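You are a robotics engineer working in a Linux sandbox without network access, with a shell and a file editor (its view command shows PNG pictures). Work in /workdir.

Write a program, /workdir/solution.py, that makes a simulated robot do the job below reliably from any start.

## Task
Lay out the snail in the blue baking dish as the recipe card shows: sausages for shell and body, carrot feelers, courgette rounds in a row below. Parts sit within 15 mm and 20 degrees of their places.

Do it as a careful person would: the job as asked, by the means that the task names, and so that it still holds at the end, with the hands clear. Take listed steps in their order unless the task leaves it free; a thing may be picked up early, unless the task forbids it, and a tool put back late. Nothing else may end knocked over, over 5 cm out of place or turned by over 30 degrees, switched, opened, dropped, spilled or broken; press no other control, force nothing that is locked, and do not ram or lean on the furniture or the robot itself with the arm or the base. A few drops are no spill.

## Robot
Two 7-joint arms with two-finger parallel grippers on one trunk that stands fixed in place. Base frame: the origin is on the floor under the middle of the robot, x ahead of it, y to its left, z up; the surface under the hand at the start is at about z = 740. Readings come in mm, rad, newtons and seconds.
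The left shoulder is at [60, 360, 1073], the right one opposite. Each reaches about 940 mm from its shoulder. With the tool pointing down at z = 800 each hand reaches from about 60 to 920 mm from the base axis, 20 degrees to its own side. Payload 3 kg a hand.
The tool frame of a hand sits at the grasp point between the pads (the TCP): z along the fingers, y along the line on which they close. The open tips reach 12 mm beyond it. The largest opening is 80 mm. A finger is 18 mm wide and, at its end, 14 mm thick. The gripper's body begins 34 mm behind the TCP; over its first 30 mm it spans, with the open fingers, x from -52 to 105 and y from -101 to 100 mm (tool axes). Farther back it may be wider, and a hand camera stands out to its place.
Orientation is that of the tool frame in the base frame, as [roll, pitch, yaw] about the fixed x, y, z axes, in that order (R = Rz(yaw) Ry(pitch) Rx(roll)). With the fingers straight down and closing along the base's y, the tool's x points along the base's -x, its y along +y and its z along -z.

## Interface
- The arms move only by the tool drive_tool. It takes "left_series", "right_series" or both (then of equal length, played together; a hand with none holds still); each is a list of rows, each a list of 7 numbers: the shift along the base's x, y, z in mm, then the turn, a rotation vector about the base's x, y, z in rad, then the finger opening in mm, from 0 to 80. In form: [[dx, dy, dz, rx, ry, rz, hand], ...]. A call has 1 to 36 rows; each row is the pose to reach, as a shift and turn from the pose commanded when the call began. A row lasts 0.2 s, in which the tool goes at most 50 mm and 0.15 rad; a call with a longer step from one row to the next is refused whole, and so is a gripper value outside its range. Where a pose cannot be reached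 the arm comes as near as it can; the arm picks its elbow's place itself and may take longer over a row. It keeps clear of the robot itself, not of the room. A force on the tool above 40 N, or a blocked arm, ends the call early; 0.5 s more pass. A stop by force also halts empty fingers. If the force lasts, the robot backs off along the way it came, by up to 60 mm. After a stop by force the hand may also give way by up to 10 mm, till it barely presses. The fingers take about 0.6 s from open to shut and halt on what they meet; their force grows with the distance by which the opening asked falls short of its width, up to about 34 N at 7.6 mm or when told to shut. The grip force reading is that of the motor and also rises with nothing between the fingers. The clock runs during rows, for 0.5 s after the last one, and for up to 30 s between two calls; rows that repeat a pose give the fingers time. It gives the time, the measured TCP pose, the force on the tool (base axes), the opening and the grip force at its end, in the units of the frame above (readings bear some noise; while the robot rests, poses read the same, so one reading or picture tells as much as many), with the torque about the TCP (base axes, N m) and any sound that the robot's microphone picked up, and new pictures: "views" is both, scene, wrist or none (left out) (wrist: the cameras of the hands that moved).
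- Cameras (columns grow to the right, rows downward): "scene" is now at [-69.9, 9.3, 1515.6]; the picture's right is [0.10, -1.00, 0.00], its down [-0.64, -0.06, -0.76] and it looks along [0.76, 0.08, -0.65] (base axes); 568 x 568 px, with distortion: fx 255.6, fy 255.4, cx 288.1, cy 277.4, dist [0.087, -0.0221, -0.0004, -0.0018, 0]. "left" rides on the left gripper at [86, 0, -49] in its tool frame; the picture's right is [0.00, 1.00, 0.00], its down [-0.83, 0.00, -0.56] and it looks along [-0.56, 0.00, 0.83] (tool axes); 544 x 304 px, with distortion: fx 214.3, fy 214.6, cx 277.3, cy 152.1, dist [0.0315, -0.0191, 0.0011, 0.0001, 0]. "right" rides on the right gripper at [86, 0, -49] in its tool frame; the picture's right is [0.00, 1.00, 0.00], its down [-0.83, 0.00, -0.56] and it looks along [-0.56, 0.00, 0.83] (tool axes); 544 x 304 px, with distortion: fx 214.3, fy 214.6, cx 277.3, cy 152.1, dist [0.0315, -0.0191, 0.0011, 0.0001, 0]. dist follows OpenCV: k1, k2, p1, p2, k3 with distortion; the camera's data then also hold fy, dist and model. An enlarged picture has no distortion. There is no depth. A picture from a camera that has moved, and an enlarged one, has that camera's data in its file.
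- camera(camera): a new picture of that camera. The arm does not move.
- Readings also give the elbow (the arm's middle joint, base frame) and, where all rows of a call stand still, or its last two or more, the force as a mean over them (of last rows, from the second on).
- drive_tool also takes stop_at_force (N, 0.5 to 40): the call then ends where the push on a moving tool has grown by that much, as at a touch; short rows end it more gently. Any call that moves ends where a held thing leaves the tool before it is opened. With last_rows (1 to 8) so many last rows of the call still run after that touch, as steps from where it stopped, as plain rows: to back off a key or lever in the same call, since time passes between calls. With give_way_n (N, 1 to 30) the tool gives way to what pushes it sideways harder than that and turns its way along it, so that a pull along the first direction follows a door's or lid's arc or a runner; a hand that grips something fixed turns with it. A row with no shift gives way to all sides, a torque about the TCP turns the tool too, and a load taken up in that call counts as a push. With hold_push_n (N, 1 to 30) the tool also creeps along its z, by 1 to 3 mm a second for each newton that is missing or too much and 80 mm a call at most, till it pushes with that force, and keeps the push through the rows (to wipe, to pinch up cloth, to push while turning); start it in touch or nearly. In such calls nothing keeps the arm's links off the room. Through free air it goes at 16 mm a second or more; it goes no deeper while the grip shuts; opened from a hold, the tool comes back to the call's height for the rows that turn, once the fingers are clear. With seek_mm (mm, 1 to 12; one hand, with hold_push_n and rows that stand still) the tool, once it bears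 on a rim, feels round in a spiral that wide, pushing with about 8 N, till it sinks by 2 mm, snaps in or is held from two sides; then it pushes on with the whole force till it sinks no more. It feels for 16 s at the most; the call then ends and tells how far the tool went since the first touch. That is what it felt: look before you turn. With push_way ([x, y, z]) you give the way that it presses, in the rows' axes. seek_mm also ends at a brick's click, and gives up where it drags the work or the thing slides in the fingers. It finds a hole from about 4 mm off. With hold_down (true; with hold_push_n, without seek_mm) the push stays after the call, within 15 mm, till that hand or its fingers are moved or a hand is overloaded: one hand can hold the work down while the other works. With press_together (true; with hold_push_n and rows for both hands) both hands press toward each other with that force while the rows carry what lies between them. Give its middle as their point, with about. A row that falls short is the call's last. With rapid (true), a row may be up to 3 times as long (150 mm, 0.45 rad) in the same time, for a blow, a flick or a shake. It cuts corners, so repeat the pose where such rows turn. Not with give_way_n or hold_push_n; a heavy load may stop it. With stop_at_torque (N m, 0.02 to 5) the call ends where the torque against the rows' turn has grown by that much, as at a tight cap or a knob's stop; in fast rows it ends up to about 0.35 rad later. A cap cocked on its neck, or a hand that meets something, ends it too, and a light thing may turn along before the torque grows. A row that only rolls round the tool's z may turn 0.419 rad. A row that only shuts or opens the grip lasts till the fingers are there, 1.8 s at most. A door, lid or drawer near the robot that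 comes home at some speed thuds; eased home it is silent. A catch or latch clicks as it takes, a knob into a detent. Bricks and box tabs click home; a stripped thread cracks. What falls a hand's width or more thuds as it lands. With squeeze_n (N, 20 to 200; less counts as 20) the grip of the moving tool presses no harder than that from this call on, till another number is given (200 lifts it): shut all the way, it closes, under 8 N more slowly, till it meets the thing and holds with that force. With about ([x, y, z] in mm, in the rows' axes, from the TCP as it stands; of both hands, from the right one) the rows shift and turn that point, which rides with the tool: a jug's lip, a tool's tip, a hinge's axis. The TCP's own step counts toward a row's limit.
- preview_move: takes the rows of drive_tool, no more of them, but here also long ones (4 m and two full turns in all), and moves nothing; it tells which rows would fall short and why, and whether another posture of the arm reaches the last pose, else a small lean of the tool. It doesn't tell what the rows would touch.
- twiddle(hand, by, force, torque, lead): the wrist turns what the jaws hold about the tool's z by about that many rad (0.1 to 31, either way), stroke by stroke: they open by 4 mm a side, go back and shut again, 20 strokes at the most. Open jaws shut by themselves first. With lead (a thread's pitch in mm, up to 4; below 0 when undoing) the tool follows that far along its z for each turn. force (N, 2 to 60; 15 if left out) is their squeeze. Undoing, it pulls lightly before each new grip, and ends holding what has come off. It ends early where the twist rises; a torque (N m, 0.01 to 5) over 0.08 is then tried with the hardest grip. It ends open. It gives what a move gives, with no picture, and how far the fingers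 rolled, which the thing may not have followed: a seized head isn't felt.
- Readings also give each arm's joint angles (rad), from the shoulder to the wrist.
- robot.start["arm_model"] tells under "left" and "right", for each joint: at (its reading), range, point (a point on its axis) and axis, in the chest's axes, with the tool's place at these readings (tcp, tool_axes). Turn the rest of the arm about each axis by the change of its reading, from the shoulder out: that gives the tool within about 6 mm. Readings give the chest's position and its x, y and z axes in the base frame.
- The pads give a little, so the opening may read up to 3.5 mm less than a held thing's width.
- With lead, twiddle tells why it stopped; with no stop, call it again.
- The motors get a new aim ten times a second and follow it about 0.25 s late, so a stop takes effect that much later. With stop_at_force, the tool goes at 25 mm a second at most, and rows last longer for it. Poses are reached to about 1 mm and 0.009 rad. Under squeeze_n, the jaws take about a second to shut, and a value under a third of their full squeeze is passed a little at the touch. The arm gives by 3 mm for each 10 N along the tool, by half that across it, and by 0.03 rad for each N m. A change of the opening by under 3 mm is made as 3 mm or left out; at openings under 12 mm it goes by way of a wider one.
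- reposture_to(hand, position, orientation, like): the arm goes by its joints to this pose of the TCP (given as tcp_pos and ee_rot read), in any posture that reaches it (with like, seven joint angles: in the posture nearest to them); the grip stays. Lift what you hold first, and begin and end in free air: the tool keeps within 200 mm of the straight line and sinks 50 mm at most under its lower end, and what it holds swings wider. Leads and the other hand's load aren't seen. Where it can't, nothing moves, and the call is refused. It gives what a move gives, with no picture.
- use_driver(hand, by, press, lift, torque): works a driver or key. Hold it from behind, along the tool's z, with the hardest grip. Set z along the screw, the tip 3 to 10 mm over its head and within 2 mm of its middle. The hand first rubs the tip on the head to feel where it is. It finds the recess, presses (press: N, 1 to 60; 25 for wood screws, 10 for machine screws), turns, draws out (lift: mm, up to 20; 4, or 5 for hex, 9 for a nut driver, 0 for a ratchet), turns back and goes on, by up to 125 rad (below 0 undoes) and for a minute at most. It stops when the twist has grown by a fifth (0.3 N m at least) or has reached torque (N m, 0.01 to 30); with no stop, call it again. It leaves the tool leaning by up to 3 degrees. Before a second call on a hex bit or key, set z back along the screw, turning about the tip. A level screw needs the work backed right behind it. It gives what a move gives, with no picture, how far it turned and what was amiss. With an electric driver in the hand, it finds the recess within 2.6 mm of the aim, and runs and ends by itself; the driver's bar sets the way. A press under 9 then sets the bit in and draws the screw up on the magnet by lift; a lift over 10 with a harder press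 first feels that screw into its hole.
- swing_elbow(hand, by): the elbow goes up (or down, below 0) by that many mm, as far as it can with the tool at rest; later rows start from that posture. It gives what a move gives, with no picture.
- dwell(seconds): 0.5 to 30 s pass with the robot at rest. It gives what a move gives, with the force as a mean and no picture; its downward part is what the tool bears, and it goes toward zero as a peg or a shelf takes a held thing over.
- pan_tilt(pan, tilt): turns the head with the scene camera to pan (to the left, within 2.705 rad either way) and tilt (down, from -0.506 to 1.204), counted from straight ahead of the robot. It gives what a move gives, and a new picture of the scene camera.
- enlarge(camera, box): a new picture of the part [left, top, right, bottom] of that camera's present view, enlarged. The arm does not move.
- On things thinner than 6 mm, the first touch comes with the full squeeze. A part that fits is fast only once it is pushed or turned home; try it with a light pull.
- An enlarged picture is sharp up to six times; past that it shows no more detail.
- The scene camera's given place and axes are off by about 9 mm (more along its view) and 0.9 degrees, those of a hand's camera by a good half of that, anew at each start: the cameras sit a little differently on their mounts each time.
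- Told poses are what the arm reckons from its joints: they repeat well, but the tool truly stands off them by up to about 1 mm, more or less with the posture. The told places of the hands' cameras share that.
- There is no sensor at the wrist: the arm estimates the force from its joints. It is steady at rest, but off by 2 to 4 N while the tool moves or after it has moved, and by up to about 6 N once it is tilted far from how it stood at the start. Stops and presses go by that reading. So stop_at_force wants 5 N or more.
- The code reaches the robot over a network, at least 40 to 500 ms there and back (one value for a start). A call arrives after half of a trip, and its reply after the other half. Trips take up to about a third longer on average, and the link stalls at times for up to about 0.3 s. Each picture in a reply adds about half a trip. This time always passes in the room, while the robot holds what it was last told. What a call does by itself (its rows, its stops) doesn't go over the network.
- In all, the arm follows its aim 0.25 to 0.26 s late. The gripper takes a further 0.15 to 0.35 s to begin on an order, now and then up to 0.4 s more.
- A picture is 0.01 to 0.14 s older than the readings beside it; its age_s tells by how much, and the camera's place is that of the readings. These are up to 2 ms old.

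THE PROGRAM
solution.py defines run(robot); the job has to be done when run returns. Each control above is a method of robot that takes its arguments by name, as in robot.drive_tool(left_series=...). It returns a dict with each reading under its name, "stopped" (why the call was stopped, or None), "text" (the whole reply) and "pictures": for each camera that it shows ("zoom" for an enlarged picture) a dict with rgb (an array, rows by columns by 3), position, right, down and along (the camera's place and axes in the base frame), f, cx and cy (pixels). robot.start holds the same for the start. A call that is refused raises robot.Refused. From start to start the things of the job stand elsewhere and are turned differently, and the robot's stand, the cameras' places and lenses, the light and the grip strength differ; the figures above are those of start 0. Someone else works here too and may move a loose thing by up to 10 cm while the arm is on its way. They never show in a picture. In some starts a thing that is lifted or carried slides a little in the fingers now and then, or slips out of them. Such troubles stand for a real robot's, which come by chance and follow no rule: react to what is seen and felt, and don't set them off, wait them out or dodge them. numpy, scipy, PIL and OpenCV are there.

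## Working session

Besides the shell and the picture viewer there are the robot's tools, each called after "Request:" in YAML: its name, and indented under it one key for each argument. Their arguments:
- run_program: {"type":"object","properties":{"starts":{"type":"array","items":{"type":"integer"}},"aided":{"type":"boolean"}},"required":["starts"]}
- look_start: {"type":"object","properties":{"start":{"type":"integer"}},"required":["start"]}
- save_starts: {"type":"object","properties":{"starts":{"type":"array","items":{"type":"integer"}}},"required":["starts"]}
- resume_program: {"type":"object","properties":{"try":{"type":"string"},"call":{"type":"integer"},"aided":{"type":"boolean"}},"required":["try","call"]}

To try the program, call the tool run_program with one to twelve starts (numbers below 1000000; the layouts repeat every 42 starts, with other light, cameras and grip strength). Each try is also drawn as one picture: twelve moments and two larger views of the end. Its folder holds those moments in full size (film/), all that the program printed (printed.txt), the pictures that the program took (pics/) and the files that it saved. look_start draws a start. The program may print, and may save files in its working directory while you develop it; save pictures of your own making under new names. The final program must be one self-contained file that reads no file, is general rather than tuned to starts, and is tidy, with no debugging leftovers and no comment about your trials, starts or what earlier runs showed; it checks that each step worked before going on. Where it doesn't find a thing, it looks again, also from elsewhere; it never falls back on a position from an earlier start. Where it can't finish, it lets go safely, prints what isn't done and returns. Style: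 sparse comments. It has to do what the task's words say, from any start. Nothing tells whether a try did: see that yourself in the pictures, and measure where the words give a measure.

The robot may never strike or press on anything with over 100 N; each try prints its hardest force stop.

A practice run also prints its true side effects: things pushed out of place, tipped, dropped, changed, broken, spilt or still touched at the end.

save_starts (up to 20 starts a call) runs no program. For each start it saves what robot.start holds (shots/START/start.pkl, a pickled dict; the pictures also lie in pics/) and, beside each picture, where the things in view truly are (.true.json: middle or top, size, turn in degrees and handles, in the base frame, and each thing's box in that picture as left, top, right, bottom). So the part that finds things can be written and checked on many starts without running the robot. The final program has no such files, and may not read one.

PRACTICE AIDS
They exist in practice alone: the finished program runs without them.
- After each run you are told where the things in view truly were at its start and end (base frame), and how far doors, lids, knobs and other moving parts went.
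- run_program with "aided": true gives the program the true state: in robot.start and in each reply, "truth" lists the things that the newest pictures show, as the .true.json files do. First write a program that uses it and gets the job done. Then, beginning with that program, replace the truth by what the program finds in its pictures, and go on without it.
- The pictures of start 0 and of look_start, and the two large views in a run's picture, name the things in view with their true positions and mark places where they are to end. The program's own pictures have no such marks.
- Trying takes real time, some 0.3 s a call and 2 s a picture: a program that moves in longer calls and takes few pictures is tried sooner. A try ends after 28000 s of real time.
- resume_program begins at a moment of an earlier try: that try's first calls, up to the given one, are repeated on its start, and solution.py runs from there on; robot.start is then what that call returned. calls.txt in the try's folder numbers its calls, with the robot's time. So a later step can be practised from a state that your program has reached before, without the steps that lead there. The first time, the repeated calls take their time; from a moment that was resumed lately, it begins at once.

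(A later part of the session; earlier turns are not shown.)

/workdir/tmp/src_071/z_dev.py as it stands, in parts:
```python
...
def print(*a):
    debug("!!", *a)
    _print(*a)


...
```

Request:
run_program:
  starts: [348,349,350,351,352,353,354,355,356,357,358,359]

```text
start 348: the program ran to its end; ended at 606 s after 191 calls; force stops 0; side effects: none; picture: runs/072_start348/film.png
truly, at the start (base frame, mm): tight curled sausage middle [542.0, 243.0, 761.0], turned -120.0 degrees; horseshoe sausage middle [771.0, 219.0, 761.0], turned 2.0 degrees; short curved sausage middle [617.0, 305.0, 761.0], turned -171.0 degrees; short curved sausage middle [784.0, 304.0, 761.0], turned 52.0 degrees; long curved sausage middle [857.0, 270.0, 749.0], turned 89.0 degrees; long curved sausage middle [549.0, 365.0, 761.0], turned -12.0 degrees; straight sausage middle [559.0, -409.0, 761.0], turned -156.0 degrees; straight sausage middle [846.0, -339.0, 760.0], turned 179.0 degrees; carrot stick middle [761.0, -385.0, 758.0], turned -81.0 degrees; carrot stick middle [694.0, -476.0, 746.0], turned 1.0 degrees; courgette round middle [763.0, -267.0, 759.0], turned 24.0 degrees; courgette round middle [687.0, -348.0, 759.0], turned 81.0 degrees; courgette round middle [851.0, -282.0, 754.0], turned -50.0 degrees; courgette round middle [834.0, -421.0, 759.0], turned -68.0 degrees; courgette round middle [629.0, -324.0, 759.0], turned 178.0 degrees; courgette round middle [472.0, -210.0, 747.0], turned 175.0 degrees
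truly, at the end (base frame, mm): tight curled sausage middle [706.0, -5.0, 767.0], turned -180.0 degrees; horseshoe sausage middle [689.0, 34.0, 767.0], turned 0.0 degrees; short curved sausage middle [668.0, -29.0, 767.0], turned 134.0 degrees; short curved sausage middle [744.0, -30.0, 767.0], turned -135.0 degrees; long curved sausage middle [641.0, 60.0, 767.0], turned 44.0 degrees; long curved sausage middle [738.0, 61.0, 767.0], turned -44.0 degrees; straight sausage middle [621.0, -46.0, 767.0], turned -90.0 degrees; straight sausage middle [659.0, -120.0, 767.0], turned 158.0 degrees; carrot stick middle [744.0, -116.0, 764.0], turned -162.0 degrees; carrot stick middle [737.0, -170.0, 764.0], turned -39.0 degrees; courgette round middle [578.0, -30.0, 765.0], turned 33.0 degrees; courgette round middle [578.0, 19.0, 765.0], turned -96.0 degrees; courgette round middle [577.0, 118.0, 765.0], turned 77.0 degrees; courgette round middle [576.0, 72.0, 765.0], turned -12.0 degrees; courgette round middle [575.0, -129.0, 765.0], turned -84.0 degrees; courgette round middle [578.0, -179.0, 765.0], turned 55.0 degrees
Trouble: something seems to have moved.
Every part of the snail is in its place.

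start 349: the program ran to its end; ended at 755 s after 231 calls; force stops 2, the hardest at 40 N; side effects: none; picture: runs/072_start349/film.png
truly, at the start (base frame, mm): tight curled sausage middle [501.0, 437.0, 761.0], turned 19.0 degrees; horseshoe sausage middle [800.0, 426.0, 761.0], turned -97.0 degrees; short curved sausage middle [486.0, 330.0, 749.0], turned 90.0 degrees; short curved sausage middle [723.0, 566.0, 761.0], turned -9.0 degrees; long curved sausage middle [817.0, 539.0, 761.0], turned -86.0 degrees; long curved sausage middle [482.0, 528.0, 749.0], turned -80.0 degrees; straight sausage middle [540.0, -204.0, 761.0], turned 179.0 degrees; straight sausage middle [863.0, -166.0, 749.0], turned -83.0 degrees; carrot stick middle [689.0, -217.0, 758.0], turned -121.0 degrees; carrot stick middle [747.0, -176.0, 758.0], turned 90.0 degrees; courgette round middle [783.0, -96.0, 759.0], turned -107.0 degrees; courgette round middle [680.0, -146.0, 759.0], turned -102.0 degrees; courgette round middle [760.0, -267.0, 756.0], turned 158.0 degrees; courgette round middle [664.0, -75.0, 759.0], turned -9.0 degrees; courgette round middle [494.0, -45.0, 756.0], turned -96.0 degrees; courgette round middle [605.0, -147.0, 759.0], turned 160.0 degrees
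truly, at the end (base frame, mm): tight curled sausage middle [704.0, 190.0, 767.0], turned 178.0 degrees; horseshoe sausage middle [684.0, 231.0, 767.0], turned -4.0 degrees; short curved sausage middle [662.0, 173.0, 767.0], turned 134.0 degrees; short curved sausage middle [746.0, 170.0, 767.0], turned -135.0 degrees; long curved sausage middle [733.0, 256.0, 767.0], turned -44.0 degrees; long curved sausage middle [641.0, 260.0, 767.0], turned 44.0 degrees; straight sausage middle [617.0, 157.0, 767.0], turned 90.0 degrees; straight sausage middle [657.0, 84.0, 767.0], turned 158.0 degrees; carrot stick middle [731.0, 33.0, 764.0], turned -40.0 degrees; carrot stick middle [742.0, 83.0, 764.0], turned 18.0 degrees; courgette round middle [577.0, 220.0, 765.0], turned -31.0 degrees; courgette round middle [576.0, 270.0, 765.0], turned 142.0 degrees; courgette round middle [574.0, 320.0, 765.0], turned 95.0 degrees; courgette round middle [577.0, 120.0, 765.0], turned 143.0 degrees; courgette round middle [576.0, 21.0, 765.0], turned -50.0 degrees; courgette round middle [573.0, 172.0, 765.0], turned -73.0 degrees
Every part of the snail is in its place.

start 350: the program ran to its end; ended at 555 s after 185 calls; force stops 0; side effects: none; picture: runs/072_start350/film.png
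truly, at the start (base frame, mm): tight curled sausage middle [483.0, 134.0, 752.0], turned 94.0 degrees; horseshoe sausage middle [688.0, 316.0, 761.0], turned -21.0 degrees; short curved sausage middle [475.0, 386.0, 749.0], turned 97.0 degrees; short curved sausage middle [830.0, 469.0, 761.0], turned -34.0 degrees; long curved sausage middle [832.0, 368.0, 761.0], turned 31.0 degrees; long curved sausage middle [553.0, 440.0, 761.0], turned 43.0 degrees; straight sausage middle [570.0, -340.0, 761.0], turned 2.0 degrees; straight sausage middle [740.0, -322.0, 761.0], turned 0.0 degrees; carrot stick middle [798.0, -210.0, 758.0], turned -105.0 degrees; carrot stick middle [692.0, -374.0, 754.0], turned -131.0 degrees; courgette round middle [676.0, -265.0, 759.0], turned 35.0 degrees; courgette round middle [856.0, -207.0, 753.0], turned -109.0 degrees; courgette round middle [670.0, -175.0, 759.0], turned 10.0 degrees; courgette round middle [834.0, -296.0, 759.0], turned -160.0 degrees; courgette round middle [493.0, -6.0, 756.0], turned 86.0 degrees; courgette round middle [605.0, -247.0, 759.0], turned 160.0 degrees
truly, at the end (base frame, mm): tight curled sausage middle [704.0, 96.0, 767.0], turned 172.0 degrees; horseshoe sausage middle [689.0, 135.0, 767.0], turned 0.0 degrees; short curved sausage middle [665.0, 73.0, 767.0], turned 135.0 degrees; short curved sausage middle [745.0, 71.0, 767.0], turned -134.0 degrees; long curved sausage middle [638.0, 160.0, 767.0], turned 45.0 degrees; long curved sausage middle [736.0, 163.0, 767.0], turned -45.0 degrees; straight sausage middle [658.0, -17.0, 767.0], turned -22.0 degrees; straight sausage middle [617.0, 57.0, 767.0], turned -90.0 degrees; carrot stick middle [740.0, -16.0, 764.0], turned -162.0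 degrees; carrot stick middle [732.0, -67.0, 764.0], turned 140.0 degrees; courgette round middle [576.0, 119.0, 765.0], turned 35.0 degrees; courgette round middle [573.0, 220.0, 765.0], turned -33.0 degrees; courgette round middle [576.0, -30.0, 765.0], turned 162.0 degrees; courgette round middle [572.0, 172.0, 765.0], turned 35.0 degrees; courgette round middle [574.0, -80.0, 765.0], turned 116.0 degrees; courgette round middle [575.0, 71.0, 765.0], turned 162.0 degrees
Trouble: something seems to have moved.
Every part of the snail is in its place.

start 351: the program ran to its end; ended at 656 s after 200 calls; force stops 0; side effects: none; picture: runs/072_start351/film.png
truly, at the start (base frame, mm): tight curled sausage middle [486.0, 171.0, 756.0], turned -134.0 degrees; horseshoe sausage middle [694.0, 333.0, 761.0], turned 24.0 degrees; short curved sausage middle [458.0, 268.0, 749.0], turned 44.0 degrees; short curved sausage middle [785.0, 340.0, 761.0], turned -71.0 degrees; long curved sausage middle [861.0, 464.0, 754.0], turned -78.0 degrees; long curved sausage middle [562.0, 481.0, 761.0], turned 143.0 degrees; straight sausage middle [495.0, -279.0, 760.0], turned 174.0 degrees; straight sausage middle [670.0, -258.0, 761.0], turned -26.0 degrees; carrot stick middle [820.0, -345.0, 758.0], turned -114.0 degrees; carrot stick middle [823.0, -248.0, 758.0], turned 109.0 degrees; courgette round middle [735.0, -162.0, 759.0], turned 107.0 degrees; courgette round middle [679.0, -367.0, 756.0], turned 175.0 degrees; courgette round middle [795.0, -180.0, 759.0], turned -33.0 degrees; courgette round middle [770.0, -258.0, 759.0], turned 158.0 degrees; courgette round middle [605.0, -175.0, 759.0], turned 110.0 degrees; courgette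 round middle [453.0, -114.0, 747.0], turned -7.0 degrees
truly, at the end (base frame, mm): tight curled sausage middle [704.0, 91.0, 767.0], turned 176.0 degrees; horseshoe sausage middle [689.0, 134.0, 767.0], turned 0.0 degrees; short curved sausage middle [665.0, 71.0, 767.0], turned 134.0 degrees; short curved sausage middle [745.0, 72.0, 767.0], turned -134.0 degrees; long curved sausage middle [640.0, 159.0, 767.0], turned 44.0 degrees; long curved sausage middle [737.0, 161.0, 767.0], turned -45.0 degrees; straight sausage middle [659.0, -16.0, 767.0], turned -22.0 degrees; straight sausage middle [620.0, 57.0, 767.0], turned -90.0 degrees; carrot stick middle [733.0, -68.0, 764.0], turned 140.0 degrees; carrot stick middle [743.0, -16.0, 764.0], turned 18.0 degrees; courgette round middle [578.0, 70.0, 765.0], turned 160.0 degrees; courgette round middle [579.0, 217.0, 765.0], turned 15.0 degrees; courgette round middle [578.0, 119.0, 765.0], turned 19.0 degrees; courgette round middle [576.0, 171.0, 765.0], turned 0.0 degrees; courgette round middle [575.0, -81.0, 765.0], turned -122.0 degrees; courgette round middle [576.0, -28.0, 765.0], turned 175.0 degrees
Trouble: something seems to have moved.
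Every part of the snail is in its place.

start 352: the program ran to its end; ended at 645 s after 202 calls; force stops 0; side effects: none; picture: runs/072_start352/film.png
truly, at the start (base frame, mm): tight curled sausage middle [501.0, 508.0, 749.0], turned 23.0 degrees; horseshoe sausage middle [751.0, 368.0, 761.0], turned -60.0 degrees; short curved sausage middle [456.0, 212.0, 749.0], turned 112.0 degrees; short curved sausage middle [635.0, 404.0, 761.0], turned -98.0 degrees; long curved sausage middle [828.0, 485.0, 761.0], turned 89.0 degrees; long curved sausage middle [485.0, 406.0, 758.0], turned -47.0 degrees; straight sausage middle [481.0, -272.0, 757.0], turned -3.0 degrees; straight sausage middle [686.0, -350.0, 761.0], turned -159.0 degrees; carrot stick middle [854.0, -171.0, 754.0], turned -153.0 degrees; carrot stick middle [762.0, -356.0, 758.0], turned -95.0 degrees; courgette round middle [848.0, -301.0, 755.0], turned 100.0 degrees; courgette round middle [753.0, -227.0, 759.0], turned -179.0 degrees; courgette round middle [658.0, -168.0, 759.0], turned 120.0 degrees; courgette round middle [670.0, -247.0, 759.0], turned 60.0 degrees; courgette round middle [488.0, -133.0, 754.0], turned 135.0 degrees; courgette round middle [574.0, -204.0, 759.0], turned 170.0 degrees
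truly, at the end (base frame, mm): tight curled sausage middle [704.0, 93.0, 767.0], turned -180.0 degrees; horseshoe sausage middle [688.0, 134.0, 767.0], turned 1.0 degrees; short curved sausage middle [667.0, 68.0, 767.0], turned 138.0 degrees; short curved sausage middle [744.0, 71.0, 767.0], turned -136.0 degrees; long curved sausage middle [736.0, 160.0, 767.0], turned -46.0 degrees; long curved sausage middle [638.0, 157.0, 767.0], turned 44.0 degrees; straight sausage middle [618.0, 58.0, 767.0], turned 90.0 degrees; straight sausage middle [659.0, -15.0, 767.0], turned 158.0 degrees; carrot stick middle [731.0, -67.0, 764.0], turned 140.0 degrees; carrot stick middle [743.0, -16.0, 764.0], turned -162.0 degrees; courgette round middle [576.0, 220.0, 765.0], turned 81.0 degrees; courgette round middle [573.0, 172.0, 765.0], turned 20.0 degrees; courgette round middle [578.0, 20.0, 765.0], turned -92.0 degrees; courgette round middle [577.0, 120.0, 765.0], turned -45.0 degrees; courgette round middle [575.0, -31.0, 765.0], turned 165.0 degrees; courgette round middle [573.0, 72.0, 765.0], turned 26.0 degrees
Every part of the snail is in its place.

start 353: the program ran to its end; ended at 583 s after 196 calls; force stops 0; side effects: none; picture: runs/072_start353/film.png
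truly, at the start (base frame, mm): tight curled sausage middle [542.0, 272.0, 758.0], turned -157.0 degrees; horseshoe sausage middle [795.0, 274.0, 761.0], turned 133.0 degrees; short curved sausage middle [513.0, 174.0, 749.0], turned -39.0 degrees; short curved sausage middle [746.0, 466.0, 752.0], turned 5.0 degrees; long curved sausage middle [883.0, 347.0, 761.0], turned 76.0 degrees; long curved sausage middle [636.0, 363.0, 761.0], turned -88.0 degrees; straight sausage middle [583.0, -341.0, 761.0], turned 26.0 degrees; straight sausage middle [715.0, -389.0, 761.0], turned -160.0 degrees; carrot stick middle [831.0, -430.0, 746.0], turned 11.0 degrees; carrot stick middle [903.0, -312.0, 753.0], turned 62.0 degrees; courgette round middle [781.0, -239.0, 759.0], turned 75.0 degrees; courgette round middle [794.0, -317.0, 759.0], turned -103.0 degrees; courgette round middle [720.0, -225.0, 759.0], turned 10.0 degrees; courgette round middle [861.0, -227.0, 759.0], turned -143.0 degrees; courgette round middle [526.0, -250.0, 747.0], turned 31.0 degrees; courgette round middle [590.0, -234.0, 759.0], turned -148.0 degrees
truly, at the end (base frame, mm): tight curled sausage middle [752.0, 45.0, 767.0], turned 177.0 degrees; horseshoe sausage middle [741.0, 82.0, 767.0], turned 3.0 degrees; short curved sausage middle [792.0, 22.0, 767.0], turned -134.0 degrees; short curved sausage middle [716.0, 20.0, 767.0], turned 134.0 degrees; long curved sausage middle [692.0, 108.0, 767.0], turned 45.0 degrees; long curved sausage middle [785.0, 111.0, 767.0], turned -45.0 degrees; straight sausage middle [667.0, 8.0, 767.0], turned 90.0 degrees; straight sausage middle [708.0, -66.0, 767.0], turned 158.0 degrees; carrot stick middle [795.0, -64.0, 764.0], turned 18.0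 degrees; carrot stick middle [781.0, -117.0, 764.0], turned 140.0 degrees; courgette round middle [627.0, 70.0, 765.0], turned 178.0 degrees; courgette round middle [624.0, 170.0, 765.0], turned -98.0 degrees; courgette round middle [627.0, -31.0, 765.0], turned 77.0 degrees; courgette round middle [625.0, 119.0, 765.0], turned -70.0 degrees; courgette round middle [624.0, 22.0, 765.0], turned -4.0 degrees; courgette round middle [627.0, -80.0, 765.0], turned -49.0 degrees
Every part of the snail is in its place.

start 354: the program ran to its end; ended at 591 s after 202 calls; force stops 0; side effects: none; picture: runs/072_start354/film.png
truly, at the start (base frame, mm): tight curled sausage middle [526.0, 407.0, 749.0], turned -133.0 degrees; horseshoe sausage middle [834.0, 376.0, 761.0], turned 152.0 degrees; short curved sausage middle [534.0, 318.0, 749.0], turned -101.0 degrees; short curved sausage middle [897.0, 486.0, 758.0], turned 18.0 degrees; long curved sausage middle [735.0, 429.0, 761.0], turned -112.0 degrees; long curved sausage middle [588.0, 481.0, 761.0], turned 13.0 degrees; straight sausage middle [535.0, -237.0, 758.0], turned -167.0 degrees; straight sausage middle [794.0, -301.0, 761.0], turned 47.0 degrees; carrot stick middle [887.0, -128.0, 758.0], turned -179.0 degrees; carrot stick middle [798.0, -133.0, 758.0], turned 114.0 degrees; courgette round middle [704.0, -324.0, 754.0], turned -149.0 degrees; courgette round middle [855.0, -177.0, 759.0], turned 2.0 degrees; courgette round middle [706.0, -185.0, 759.0], turned -85.0 degrees; courgette round middle [897.0, -281.0, 756.0], turned 8.0 degrees; courgette round middle [655.0, -125.0, 759.0], turned 110.0 degrees; courgette round middle [538.0, -153.0, 754.0], turned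 100.0 degrees
truly, at the end (base frame, mm): tight curled sausage middle [754.0, 144.0, 767.0], turned -180.0 degrees; horseshoe sausage middle [737.0, 183.0, 767.0], turned 0.0 degrees; short curved sausage middle [714.0, 120.0, 767.0], turned 134.0 degrees; short curved sausage middle [793.0, 119.0, 767.0], turned -136.0 degrees; long curved sausage middle [787.0, 207.0, 767.0], turned -44.0 degrees; long curved sausage middle [690.0, 209.0, 767.0], turned 44.0 degrees; straight sausage middle [668.0, 106.0, 767.0], turned -90.0 degrees; straight sausage middle [708.0, 31.0, 767.0], turned -22.0 degrees; carrot stick middle [780.0, -21.0, 764.0], turned 139.0 degrees; carrot stick middle [792.0, 33.0, 764.0], turned 18.0 degrees; courgette round middle [626.0, 221.0, 765.0], turned -25.0 degrees; courgette round middle [624.0, 169.0, 765.0], turned 123.0 degrees; courgette round middle [624.0, 120.0, 765.0], turned -158.0 degrees; courgette round middle [625.0, 268.0, 765.0], turned -41.0 degrees; courgette round middle [623.0, -32.0, 765.0], turned -139.0 degrees; courgette round middle [626.0, 68.0, 765.0], turned 165.0 degrees
Every part of the snail is in its place.

start 355: the program ran to its end; ended at 552 s after 178 calls; force stops 0; side effects: none; picture: runs/072_start355/film.png
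truly, at the start (base frame, mm): tight curled sausage middle [524.0, 338.0, 761.0], turned 153.0 degrees; horseshoe sausage middle [814.0, 448.0, 761.0], turned -175.0 degrees; short curved sausage middle [590.0, 389.0, 761.0], turned 0.0 degrees; short curved sausage middle [718.0, 499.0, 761.0], turned 97.0 degrees; long curved sausage middle [734.0, 389.0, 761.0], turned 3.0 degrees; long curved sausage middle [537.0, 450.0, 761.0], turned -25.0 degrees; straight sausage middle [513.0, -288.0, 761.0], turned -101.0 degrees; straight sausage middle [851.0, -349.0, 758.0], turned -141.0 degrees; carrot stick middle [725.0, -172.0, 758.0], turned -35.0 degrees; carrot stick middle [785.0, -252.0, 758.0], turned 54.0 degrees; courgette round middle [852.0, -189.0, 754.0], turned -63.0 degrees; courgette round middle [654.0, -375.0, 753.0], turned -72.0 degrees; courgette round middle [723.0, -342.0, 759.0], turned -20.0 degrees; courgette round middle [782.0, -160.0, 759.0], turned -93.0 degrees; courgette round middle [446.0, -143.0, 747.0], turned 158.0 degrees; courgette round middle [608.0, -291.0, 759.0], turned -86.0 degrees
truly, at the end (base frame, mm): tight curled sausage middle [705.0, 94.0, 767.0], turned -179.0 degrees; horseshoe sausage middle [687.0, 134.0, 767.0], turned 1.0 degrees; short curved sausage middle [745.0, 70.0, 767.0], turned -134.0 degrees; short curved sausage middle [665.0, 70.0, 767.0], turned 134.0 degrees; long curved sausage middle [737.0, 160.0, 767.0], turned -45.0 degrees; long curved sausage middle [638.0, 159.0, 767.0], turned 46.0 degrees; straight sausage middle [617.0, 57.0, 767.0], turned -90.0 degrees; straight sausage middle [657.0, -18.0, 767.0], turned -22.0 degrees; carrot stick middle [742.0, -16.0, 764.0], turned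 18.0 degrees; carrot stick middle [732.0, -68.0, 764.0], turned -40.0 degrees; courgette round middle [575.0, 218.0, 765.0], turned -124.0 degrees; courgette round middle [576.0, 170.0, 765.0], turned -127.0 degrees; courgette round middle [578.0, 119.0, 765.0], turned 51.0 degrees; courgette round middle [576.0, 18.0, 765.0], turned 55.0 degrees; courgette round middle [578.0, -31.0, 765.0], turned -24.0 degrees; courgette round middle [573.0, 70.0, 765.0], turned -130.0 degrees
Every part of the snail is in its place.

start 356: the program ran to its end; ended at 755 s after 244 calls; force stops 0; side effects: none; picture: runs/072_start356/film.png
truly, at the start (base frame, mm): tight curled sausage middle [484.0, 139.0, 749.0], turned -84.0 degrees; horseshoe sausage middle [795.0, 229.0, 761.0], turned 5.0 degrees; short curved sausage middle [469.0, 211.0, 753.0], turned 146.0 degrees; short curved sausage middle [887.0, 317.0, 749.0], turned -120.0 degrees; long curved sausage middle [736.0, 339.0, 761.0], turned 29.0 degrees; long curved sausage middle [516.0, 347.0, 761.0], turned 174.0 degrees; straight sausage middle [518.0, -402.0, 761.0], turned -156.0 degrees; straight sausage middle [868.0, -437.0, 749.0], turned -74.0 degrees; carrot stick middle [676.0, -270.0, 758.0], turned 51.0 degrees; carrot stick middle [770.0, -376.0, 758.0], turned 114.0 degrees; courgette round middle [735.0, -275.0, 759.0], turned -90.0 degrees; courgette round middle [757.0, -466.0, 756.0], turned 13.0 degrees; courgette round middle [650.0, -420.0, 759.0], turned 105.0 degrees; courgette round middle [670.0, -347.0, 759.0], turned 60.0 degrees; courgette round middle [466.0, -151.0, 747.0], turned -179.0 degrees; courgette round middle [493.0, -285.0, 756.0],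 turned -56.0 degrees
truly, at the end (base frame, mm): tight curled sausage middle [706.0, -4.0, 767.0], turned 178.0 degrees; horseshoe sausage middle [688.0, 35.0, 767.0], turned 1.0 degrees; short curved sausage middle [744.0, -29.0, 767.0], turned -136.0 degrees; short curved sausage middle [670.0, -29.0, 767.0], turned 134.0 degrees; long curved sausage middle [739.0, 61.0, 767.0], turned -44.0 degrees; long curved sausage middle [641.0, 61.0, 767.0], turned 44.0 degrees; straight sausage middle [622.0, -44.0, 767.0], turned -90.0 degrees; straight sausage middle [659.0, -117.0, 767.0], turned 158.0 degrees; carrot stick middle [743.0, -116.0, 764.0], turned 18.0 degrees; carrot stick middle [734.0, -168.0, 764.0], turned 140.0 degrees; courgette round middle [578.0, -30.0, 765.0], turned 10.0 degrees; courgette round middle [579.0, 119.0, 765.0], turned -128.0 degrees; courgette round middle [580.0, 71.0, 765.0], turned -6.0 degrees; courgette round middle [575.0, 23.0, 765.0], turned 158.0 degrees; courgette round middle [577.0, -178.0, 765.0], turned 25.0 degrees; courgette round middle [576.0, -79.0, 765.0], turned -9.0 degrees
Trouble: something seems to have moved.
Every part of the snail is in its place.

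start 357: the program ran to its end; ended at 612 s after 196 calls; force stops 0; side effects: none; picture: runs/072_start357/film.png
truly, at the start (base frame, mm): tight curled sausage middle [521.0, 192.0, 749.0], turned -65.0 degrees; horseshoe sausage middle [733.0, 268.0, 761.0], turned 15.0 degrees; short curved sausage middle [539.0, 300.0, 758.0], turned -28.0 degrees; short curved sausage middle [779.0, 449.0, 761.0], turned 60.0 degrees; long curved sausage middle [861.0, 456.0, 759.0], turned 110.0 degrees; long curved sausage middle [616.0, 414.0, 761.0], turned 128.0 degrees; straight sausage middle [639.0, -383.0, 761.0], turned -61.0 degrees; straight sausage middle [747.0, -400.0, 761.0], turned -161.0 degrees; carrot stick middle [859.0, -239.0, 758.0], turned 132.0 degrees; carrot stick middle [824.0, -382.0, 758.0], turned 116.0 degrees; courgette round middle [799.0, -216.0, 759.0], turned -138.0 degrees; courgette round middle [854.0, -298.0, 759.0], turned -103.0 degrees; courgette round middle [720.0, -225.0, 759.0], turned 10.0 degrees; courgette round middle [753.0, -300.0, 759.0], turned 154.0 degrees; courgette round middle [541.0, -41.0, 755.0], turned 149.0 degrees; courgette round middle [677.0, -288.0, 759.0], turned -66.0 degrees
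truly, at the end (base frame, mm): tight curled sausage middle [755.0, 45.0, 767.0], turned -179.0 degrees; horseshoe sausage middle [738.0, 85.0, 767.0], turned -1.0 degrees; short curved sausage middle [793.0, 21.0, 767.0], turned -136.0 degrees; short curved sausage middle [718.0, 21.0, 767.0], turned 135.0 degrees; long curved sausage middle [689.0, 110.0, 767.0], turned 45.0 degrees; long curved sausage middle [786.0, 111.0, 767.0], turned -45.0 degrees; straight sausage middle [668.0, 8.0, 767.0], turned -90.0 degrees; straight sausage middle [708.0, -65.0, 767.0], turned 158.0 degrees; carrot stick middle [784.0, -117.0, 764.0], turned 140.0 degrees; carrot stick middle [791.0, -65.0, 764.0], turned -162.0 degrees; courgette round middle [627.0, 21.0, 765.0], turned -46.0 degrees; courgette round middle [625.0, 169.0, 765.0], turned 1.0 degrees; courgette round middle [622.0, -28.0, 765.0], turned -115.0 degrees; courgette round middle [626.0, 121.0, 765.0], turned -19.0 degrees; courgette round middle [626.0, -81.0, 765.0], turned -163.0 degrees; courgette round middle [626.0, 70.0, 765.0], turned -162.0 degrees
Every part of the snail is in its place.

start 358: the program ran to its end; ended at 673 s after 197 calls; force stops 0; side effects: none; picture: runs/072_start358/film.png
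truly, at the start (base frame, mm): tight curled sausage middle [670.0, 379.0, 761.0], turned -27.0 degrees; horseshoe sausage middle [766.0, 364.0, 761.0], turned 172.0 degrees; short curved sausage middle [551.0, 466.0, 761.0], turned -179.0 degrees; short curved sausage middle [775.0, 448.0, 761.0], turned -125.0 degrees; long curved sausage middle [875.0, 412.0, 761.0], turned -84.0 degrees; long curved sausage middle [665.0, 544.0, 761.0], turned 35.0 degrees; straight sausage middle [517.0, -205.0, 749.0], turned -59.0 degrees; straight sausage middle [773.0, -291.0, 761.0], turned 57.0 degrees; carrot stick middle [779.0, -121.0, 758.0], turned 154.0 degrees; carrot stick middle [886.0, -117.0, 758.0], turned -172.0 degrees; courgette round middle [900.0, -242.0, 755.0], turned -113.0 degrees; courgette round middle [857.0, -305.0, 759.0], turned -81.0 degrees; courgette round middle [720.0, -125.0, 759.0], turned 10.0 degrees; courgette round middle [720.0, -197.0, 759.0], turned 60.0 degrees; courgette round middle [534.0, -10.0, 753.0], turned 15.0 degrees; courgette round middle [659.0, -284.0, 759.0], turned 170.0 degrees
truly, at the end (base frame, mm): tight curled sausage middle [753.0, 142.0, 767.0], turned -178.0 degrees; horseshoe sausage middle [737.0, 184.0, 767.0], turned 1.0 degrees; short curved sausage middle [712.0, 121.0, 767.0], turned 135.0 degrees; short curved sausage middle [793.0, 122.0, 767.0], turned -134.0 degrees; long curved sausage middle [686.0, 209.0, 767.0], turned 45.0 degrees; long curved sausage middle [787.0, 207.0, 767.0], turned -45.0 degrees; straight sausage middle [669.0, 106.0, 767.0], turned 90.0 degrees; straight sausage middle [708.0, 33.0, 767.0], turned -22.0 degrees; carrot stick middle [791.0, 32.0, 764.0], turned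 18.0 degrees; carrot stick middle [781.0, -21.0, 764.0], turned 140.0 degrees; courgette round middle [625.0, 269.0, 765.0], turned -172.0 degrees; courgette round middle [625.0, 223.0, 765.0], turned -34.0 degrees; courgette round middle [626.0, 69.0, 765.0], turned 168.0 degrees; courgette round middle [627.0, 119.0, 765.0], turned 77.0 degrees; courgette round middle [627.0, 19.0, 765.0], turned 54.0 degrees; courgette round middle [626.0, 168.0, 765.0], turned 103.0 degrees
Every part of the snail is in its place.

start 359: the program ran to its end; ended at 801 s after 251 calls; force stops 0; side effects: none; picture: runs/072_start359/film.png
truly, at the start (base frame, mm): tight curled sausage middle [456.0, 331.0, 749.0], turned 94.0 degrees; horseshoe sausage middle [740.0, 275.0, 761.0], turned 0.0 degrees; short curved sausage middle [604.0, 387.0, 761.0], turned -88.0 degrees; short curved sausage middle [846.0, 414.0, 758.0], turned 40.0 degrees; long curved sausage middle [696.0, 378.0, 761.0], turned -19.0 degrees; long curved sausage middle [515.0, 467.0, 754.0], turned -163.0 degrees; straight sausage middle [514.0, -335.0, 761.0], turned -106.0 degrees; straight sausage middle [723.0, -373.0, 761.0], turned -143.0 degrees; carrot stick middle [856.0, -374.0, 754.0], turned 2.0 degrees; carrot stick middle [784.0, -245.0, 758.0], turned -90.0 degrees; courgette round middle [735.0, -225.0, 759.0], turned -90.0 degrees; courgette round middle [735.0, -297.0, 759.0], turned -40.0 degrees; courgette round middle [670.0, -225.0, 759.0], turned 10.0 degrees; courgette round middle [857.0, -288.0, 753.0], turned 150.0 degrees; courgette round middle [606.0, -299.0, 759.0], turned 110.0 degrees; courgette round middle [463.0, -162.0, 747.0], turned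 -107.0 degrees
truly, at the end (base frame, mm): tight curled sausage middle [706.0, 44.0, 767.0], turned 179.0 degrees; horseshoe sausage middle [688.0, 84.0, 767.0], turned -2.0 degrees; short curved sausage middle [743.0, 19.0, 767.0], turned -136.0 degrees; short curved sausage middle [669.0, 19.0, 767.0], turned 135.0 degrees; long curved sausage middle [739.0, 108.0, 767.0], turned -44.0 degrees; long curved sausage middle [641.0, 111.0, 767.0], turned 46.0 degrees; straight sausage middle [620.0, 7.0, 767.0], turned -90.0 degrees; straight sausage middle [658.0, -66.0, 767.0], turned 158.0 degrees; carrot stick middle [732.0, -117.0, 764.0], turned -39.0 degrees; carrot stick middle [744.0, -66.0, 764.0], turned 18.0 degrees; courgette round middle [578.0, 19.0, 765.0], turned 13.0 degrees; courgette round middle [578.0, 120.0, 765.0], turned -143.0 degrees; courgette round middle [578.0, -31.0, 765.0], turned 74.0 degrees; courgette round middle [574.0, 170.0, 765.0], turned 93.0 degrees; courgette round middle [573.0, 71.0, 765.0], turned 67.0 degrees; courgette round middle [577.0, -80.0, 765.0], turned -70.0 degrees
Trouble: the round didn't come down.
Every part of the snail is in its place.
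```

```bash
cd /workdir && export OMP_NUM_THREADS=1 && cp solution.py tmp/final_072.py && ls runs | tail -14 && cat t_end.py | head -50 && ls runs/072_start349 && grep -n -i -E "stop|force" runs/072_start349/calls.txt | cut -c1-260 | head -5
```

```text
071_start346
071_start347
072_start348
072_start349
072_start350
072_start351
072_start352
072_start353
072_start354
072_start355
072_start356
072_start357
072_start358
072_start359
import sys,glob,json,cv2,numpy as np
from lib import *
# top-down view of the dish from the last high wrist picture of each run
tiles=[]
for d in sys.argv[1:]:
    files=sorted(glob.glob(f'runs/{d}/pics/*_left.png')+glob.glob(f'runs/{d}/pics/*_right.png'))[-6:]
    best=None
    for f in files:
        c=json.load(open(f[:-4]+'.json')); c['rgb']=cv2.imread(f)[...,::-1].copy()
        v=View(c,Camera())
        pos=np.array(c['position']); 
        if best is None or pos[2]>best[0]: best=pos[2],v,f
    _,v,f=best
    hit=v.p+v.R[2]*((767-v.p[2])/v.R[2][2])
    sc=sorted(glob.glob(f'runs/{d}/pics/*_scene.png'))[0]
    c=json.load(open(sc[:-4]+'.json')); c['rgb']=cv2.imread(sc)[...,::-1].copy()
    x,y,_=spot_dish(View(c,Camera()))
    xs,ys=np.meshgrid(x+160-np.arange(320),y+210-np.arange(420),indexing='ij')
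    px=v.project(np.stack([xs,ys,0*xs+767.],-1)).astype(np.float32)
    im=cv2.remap(v.rgb[...,::-1].copy(),px[...,0],px[...,1],cv2.INTER_CUBIC)
    cv2.putText(im,d,(4,14),0,0.5,(0,255,255),1); tiles.append(im)
while len(tiles)%3: tiles.append(0*tiles[0])
cv2.imwrite('tmp/b.png',np.vstack([np.hstack(tiles[i:i+3]) for i in range(0,len(tiles),3)]))
calls.txt
film
film.png
pics
printed.txt
solution.py
```

```bash
cd /workdir && cat t_calls.py; head -c 1500 runs/072_start349/calls.txt; echo; wc runs/072_start349/calls.txt
```

```text
import pickle,numpy as np,sys
np.set_printoptions(suppress=True,precision=1,linewidth=200)
L=pickle.load(open(f'runs/{sys.argv[1]}/log.pkl','rb'))
for i in range(int(sys.argv[2]),int(sys.argv[3])+1):
    n,kw,r=L[i]; a='left' if 'left_series' in kw or kw.get('hand')=='left' else 'right'
    print(i,n[:5],a[0],len(kw.get(a+'_series',[])),round(kw.get(a+'_series',[[0]*7])[-1][6],1),np.array(r[a+'_tcp_pos']),r[a+'_opening'],r[a+'_gripper_force'],np.array(r[a+'_ft_force']),(r['stopped'] or '')[:40])
1 2.4 s drive_tool
2 5.6 s drive_tool
3 5.8 s camera
4 9.4 s drive_tool
5 12.0 s drive_tool
6 15.8 s drive_tool
7 20.2 s drive_tool
8 22.4 s drive_tool
9 25.6 s drive_tool
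10 30.2 s drive_tool
11 35.8 s drive_tool
12 37.2 s drive_tool
13 42.5 s drive_tool
14 45.1 s drive_tool
15 48.9 s drive_tool
16 52.9 s drive_tool
17 55.3 s drive_tool
18 58.5 s drive_tool
19 63.0 s drive_tool
20 83.8 s drive_tool
21 87.1 s drive_tool
22 88.6 s drive_tool
23 92.7 s drive_tool
24 95.7 s drive_tool
25 97.2 s drive_tool
26 98.7 s drive_tool
27 102.2 s drive_tool
28 105.4 s drive_tool
29 106.8 s drive_tool
30 113.0 s drive_tool
31 115.0 s drive_tool
32 118.0 s drive_tool
33 119.4 s drive_tool
34 120.9 s drive_tool
35 124.5 s drive_tool
36 127.6 s drive_tool
37 129.2 s drive_tool
38 135.1 s drive_tool
39 136.6 s drive_tool
40 139.6 s drive_tool
41 141.0 s drive_tool
42 142.5 s drive_tool
43 146.0 s drive_tool
44 149.1 s drive_tool
45 150.8 s drive_tool
46 156.1 s drive_tool
47 160.3 s drive_tool
48 163.3 s drive_tool
49 165.0 s drive_tool
50 166.6 s drive_tool
51 171.4 s drive_tool
52 174.5 s drive_tool
53 176.0 s drive_tool
54 180.2 s drive_tool
55 183.3 s drive_tool
56 184.7 s drive_tool
57 186.2 s drive_tool
58 192.5 s drive_tool
59 193.4 s drive_tool
60 198.5 s drive_tool
61 201.6 s drive_tool
62 205.0 s drive_tool
63 206.4 s drive_tool
64 212.2 s drive_tool
65 216.7 s drive_tool
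66 219.7 s drive_tool
67 221.1 s drive_tool
68 222.6 s drive_tool
69 225.9 s drive_tool
70 229.8 s drive_tool
71 
 231  924 5171 runs/072_start349/calls.txt
```

```bash
cd /workdir && export OMP_NUM_THREADS=1 && python t_end.py $(for i in $(seq 348 359); do echo 072_start$i; done) && python - <<'E'
import cv2
print(cv2.imread('/workdir/tmp/b.png').shape)
E
grep -v 'drive_tool$' runs/072_start349/calls.txt | head; ls runs/072_start349/pics | wc -l; ls runs/072_start349/film
```

```text
(1280, 1260, 3)
3 5.8 s camera
230
00_0s.png
01_20s.png
02_63s.png
03_105s.png
04_135s.png
05_171s.png
06_244s.png
07_311s.png
08_390s.png
09_485s.png
10_671s.png
11_755s.png
```

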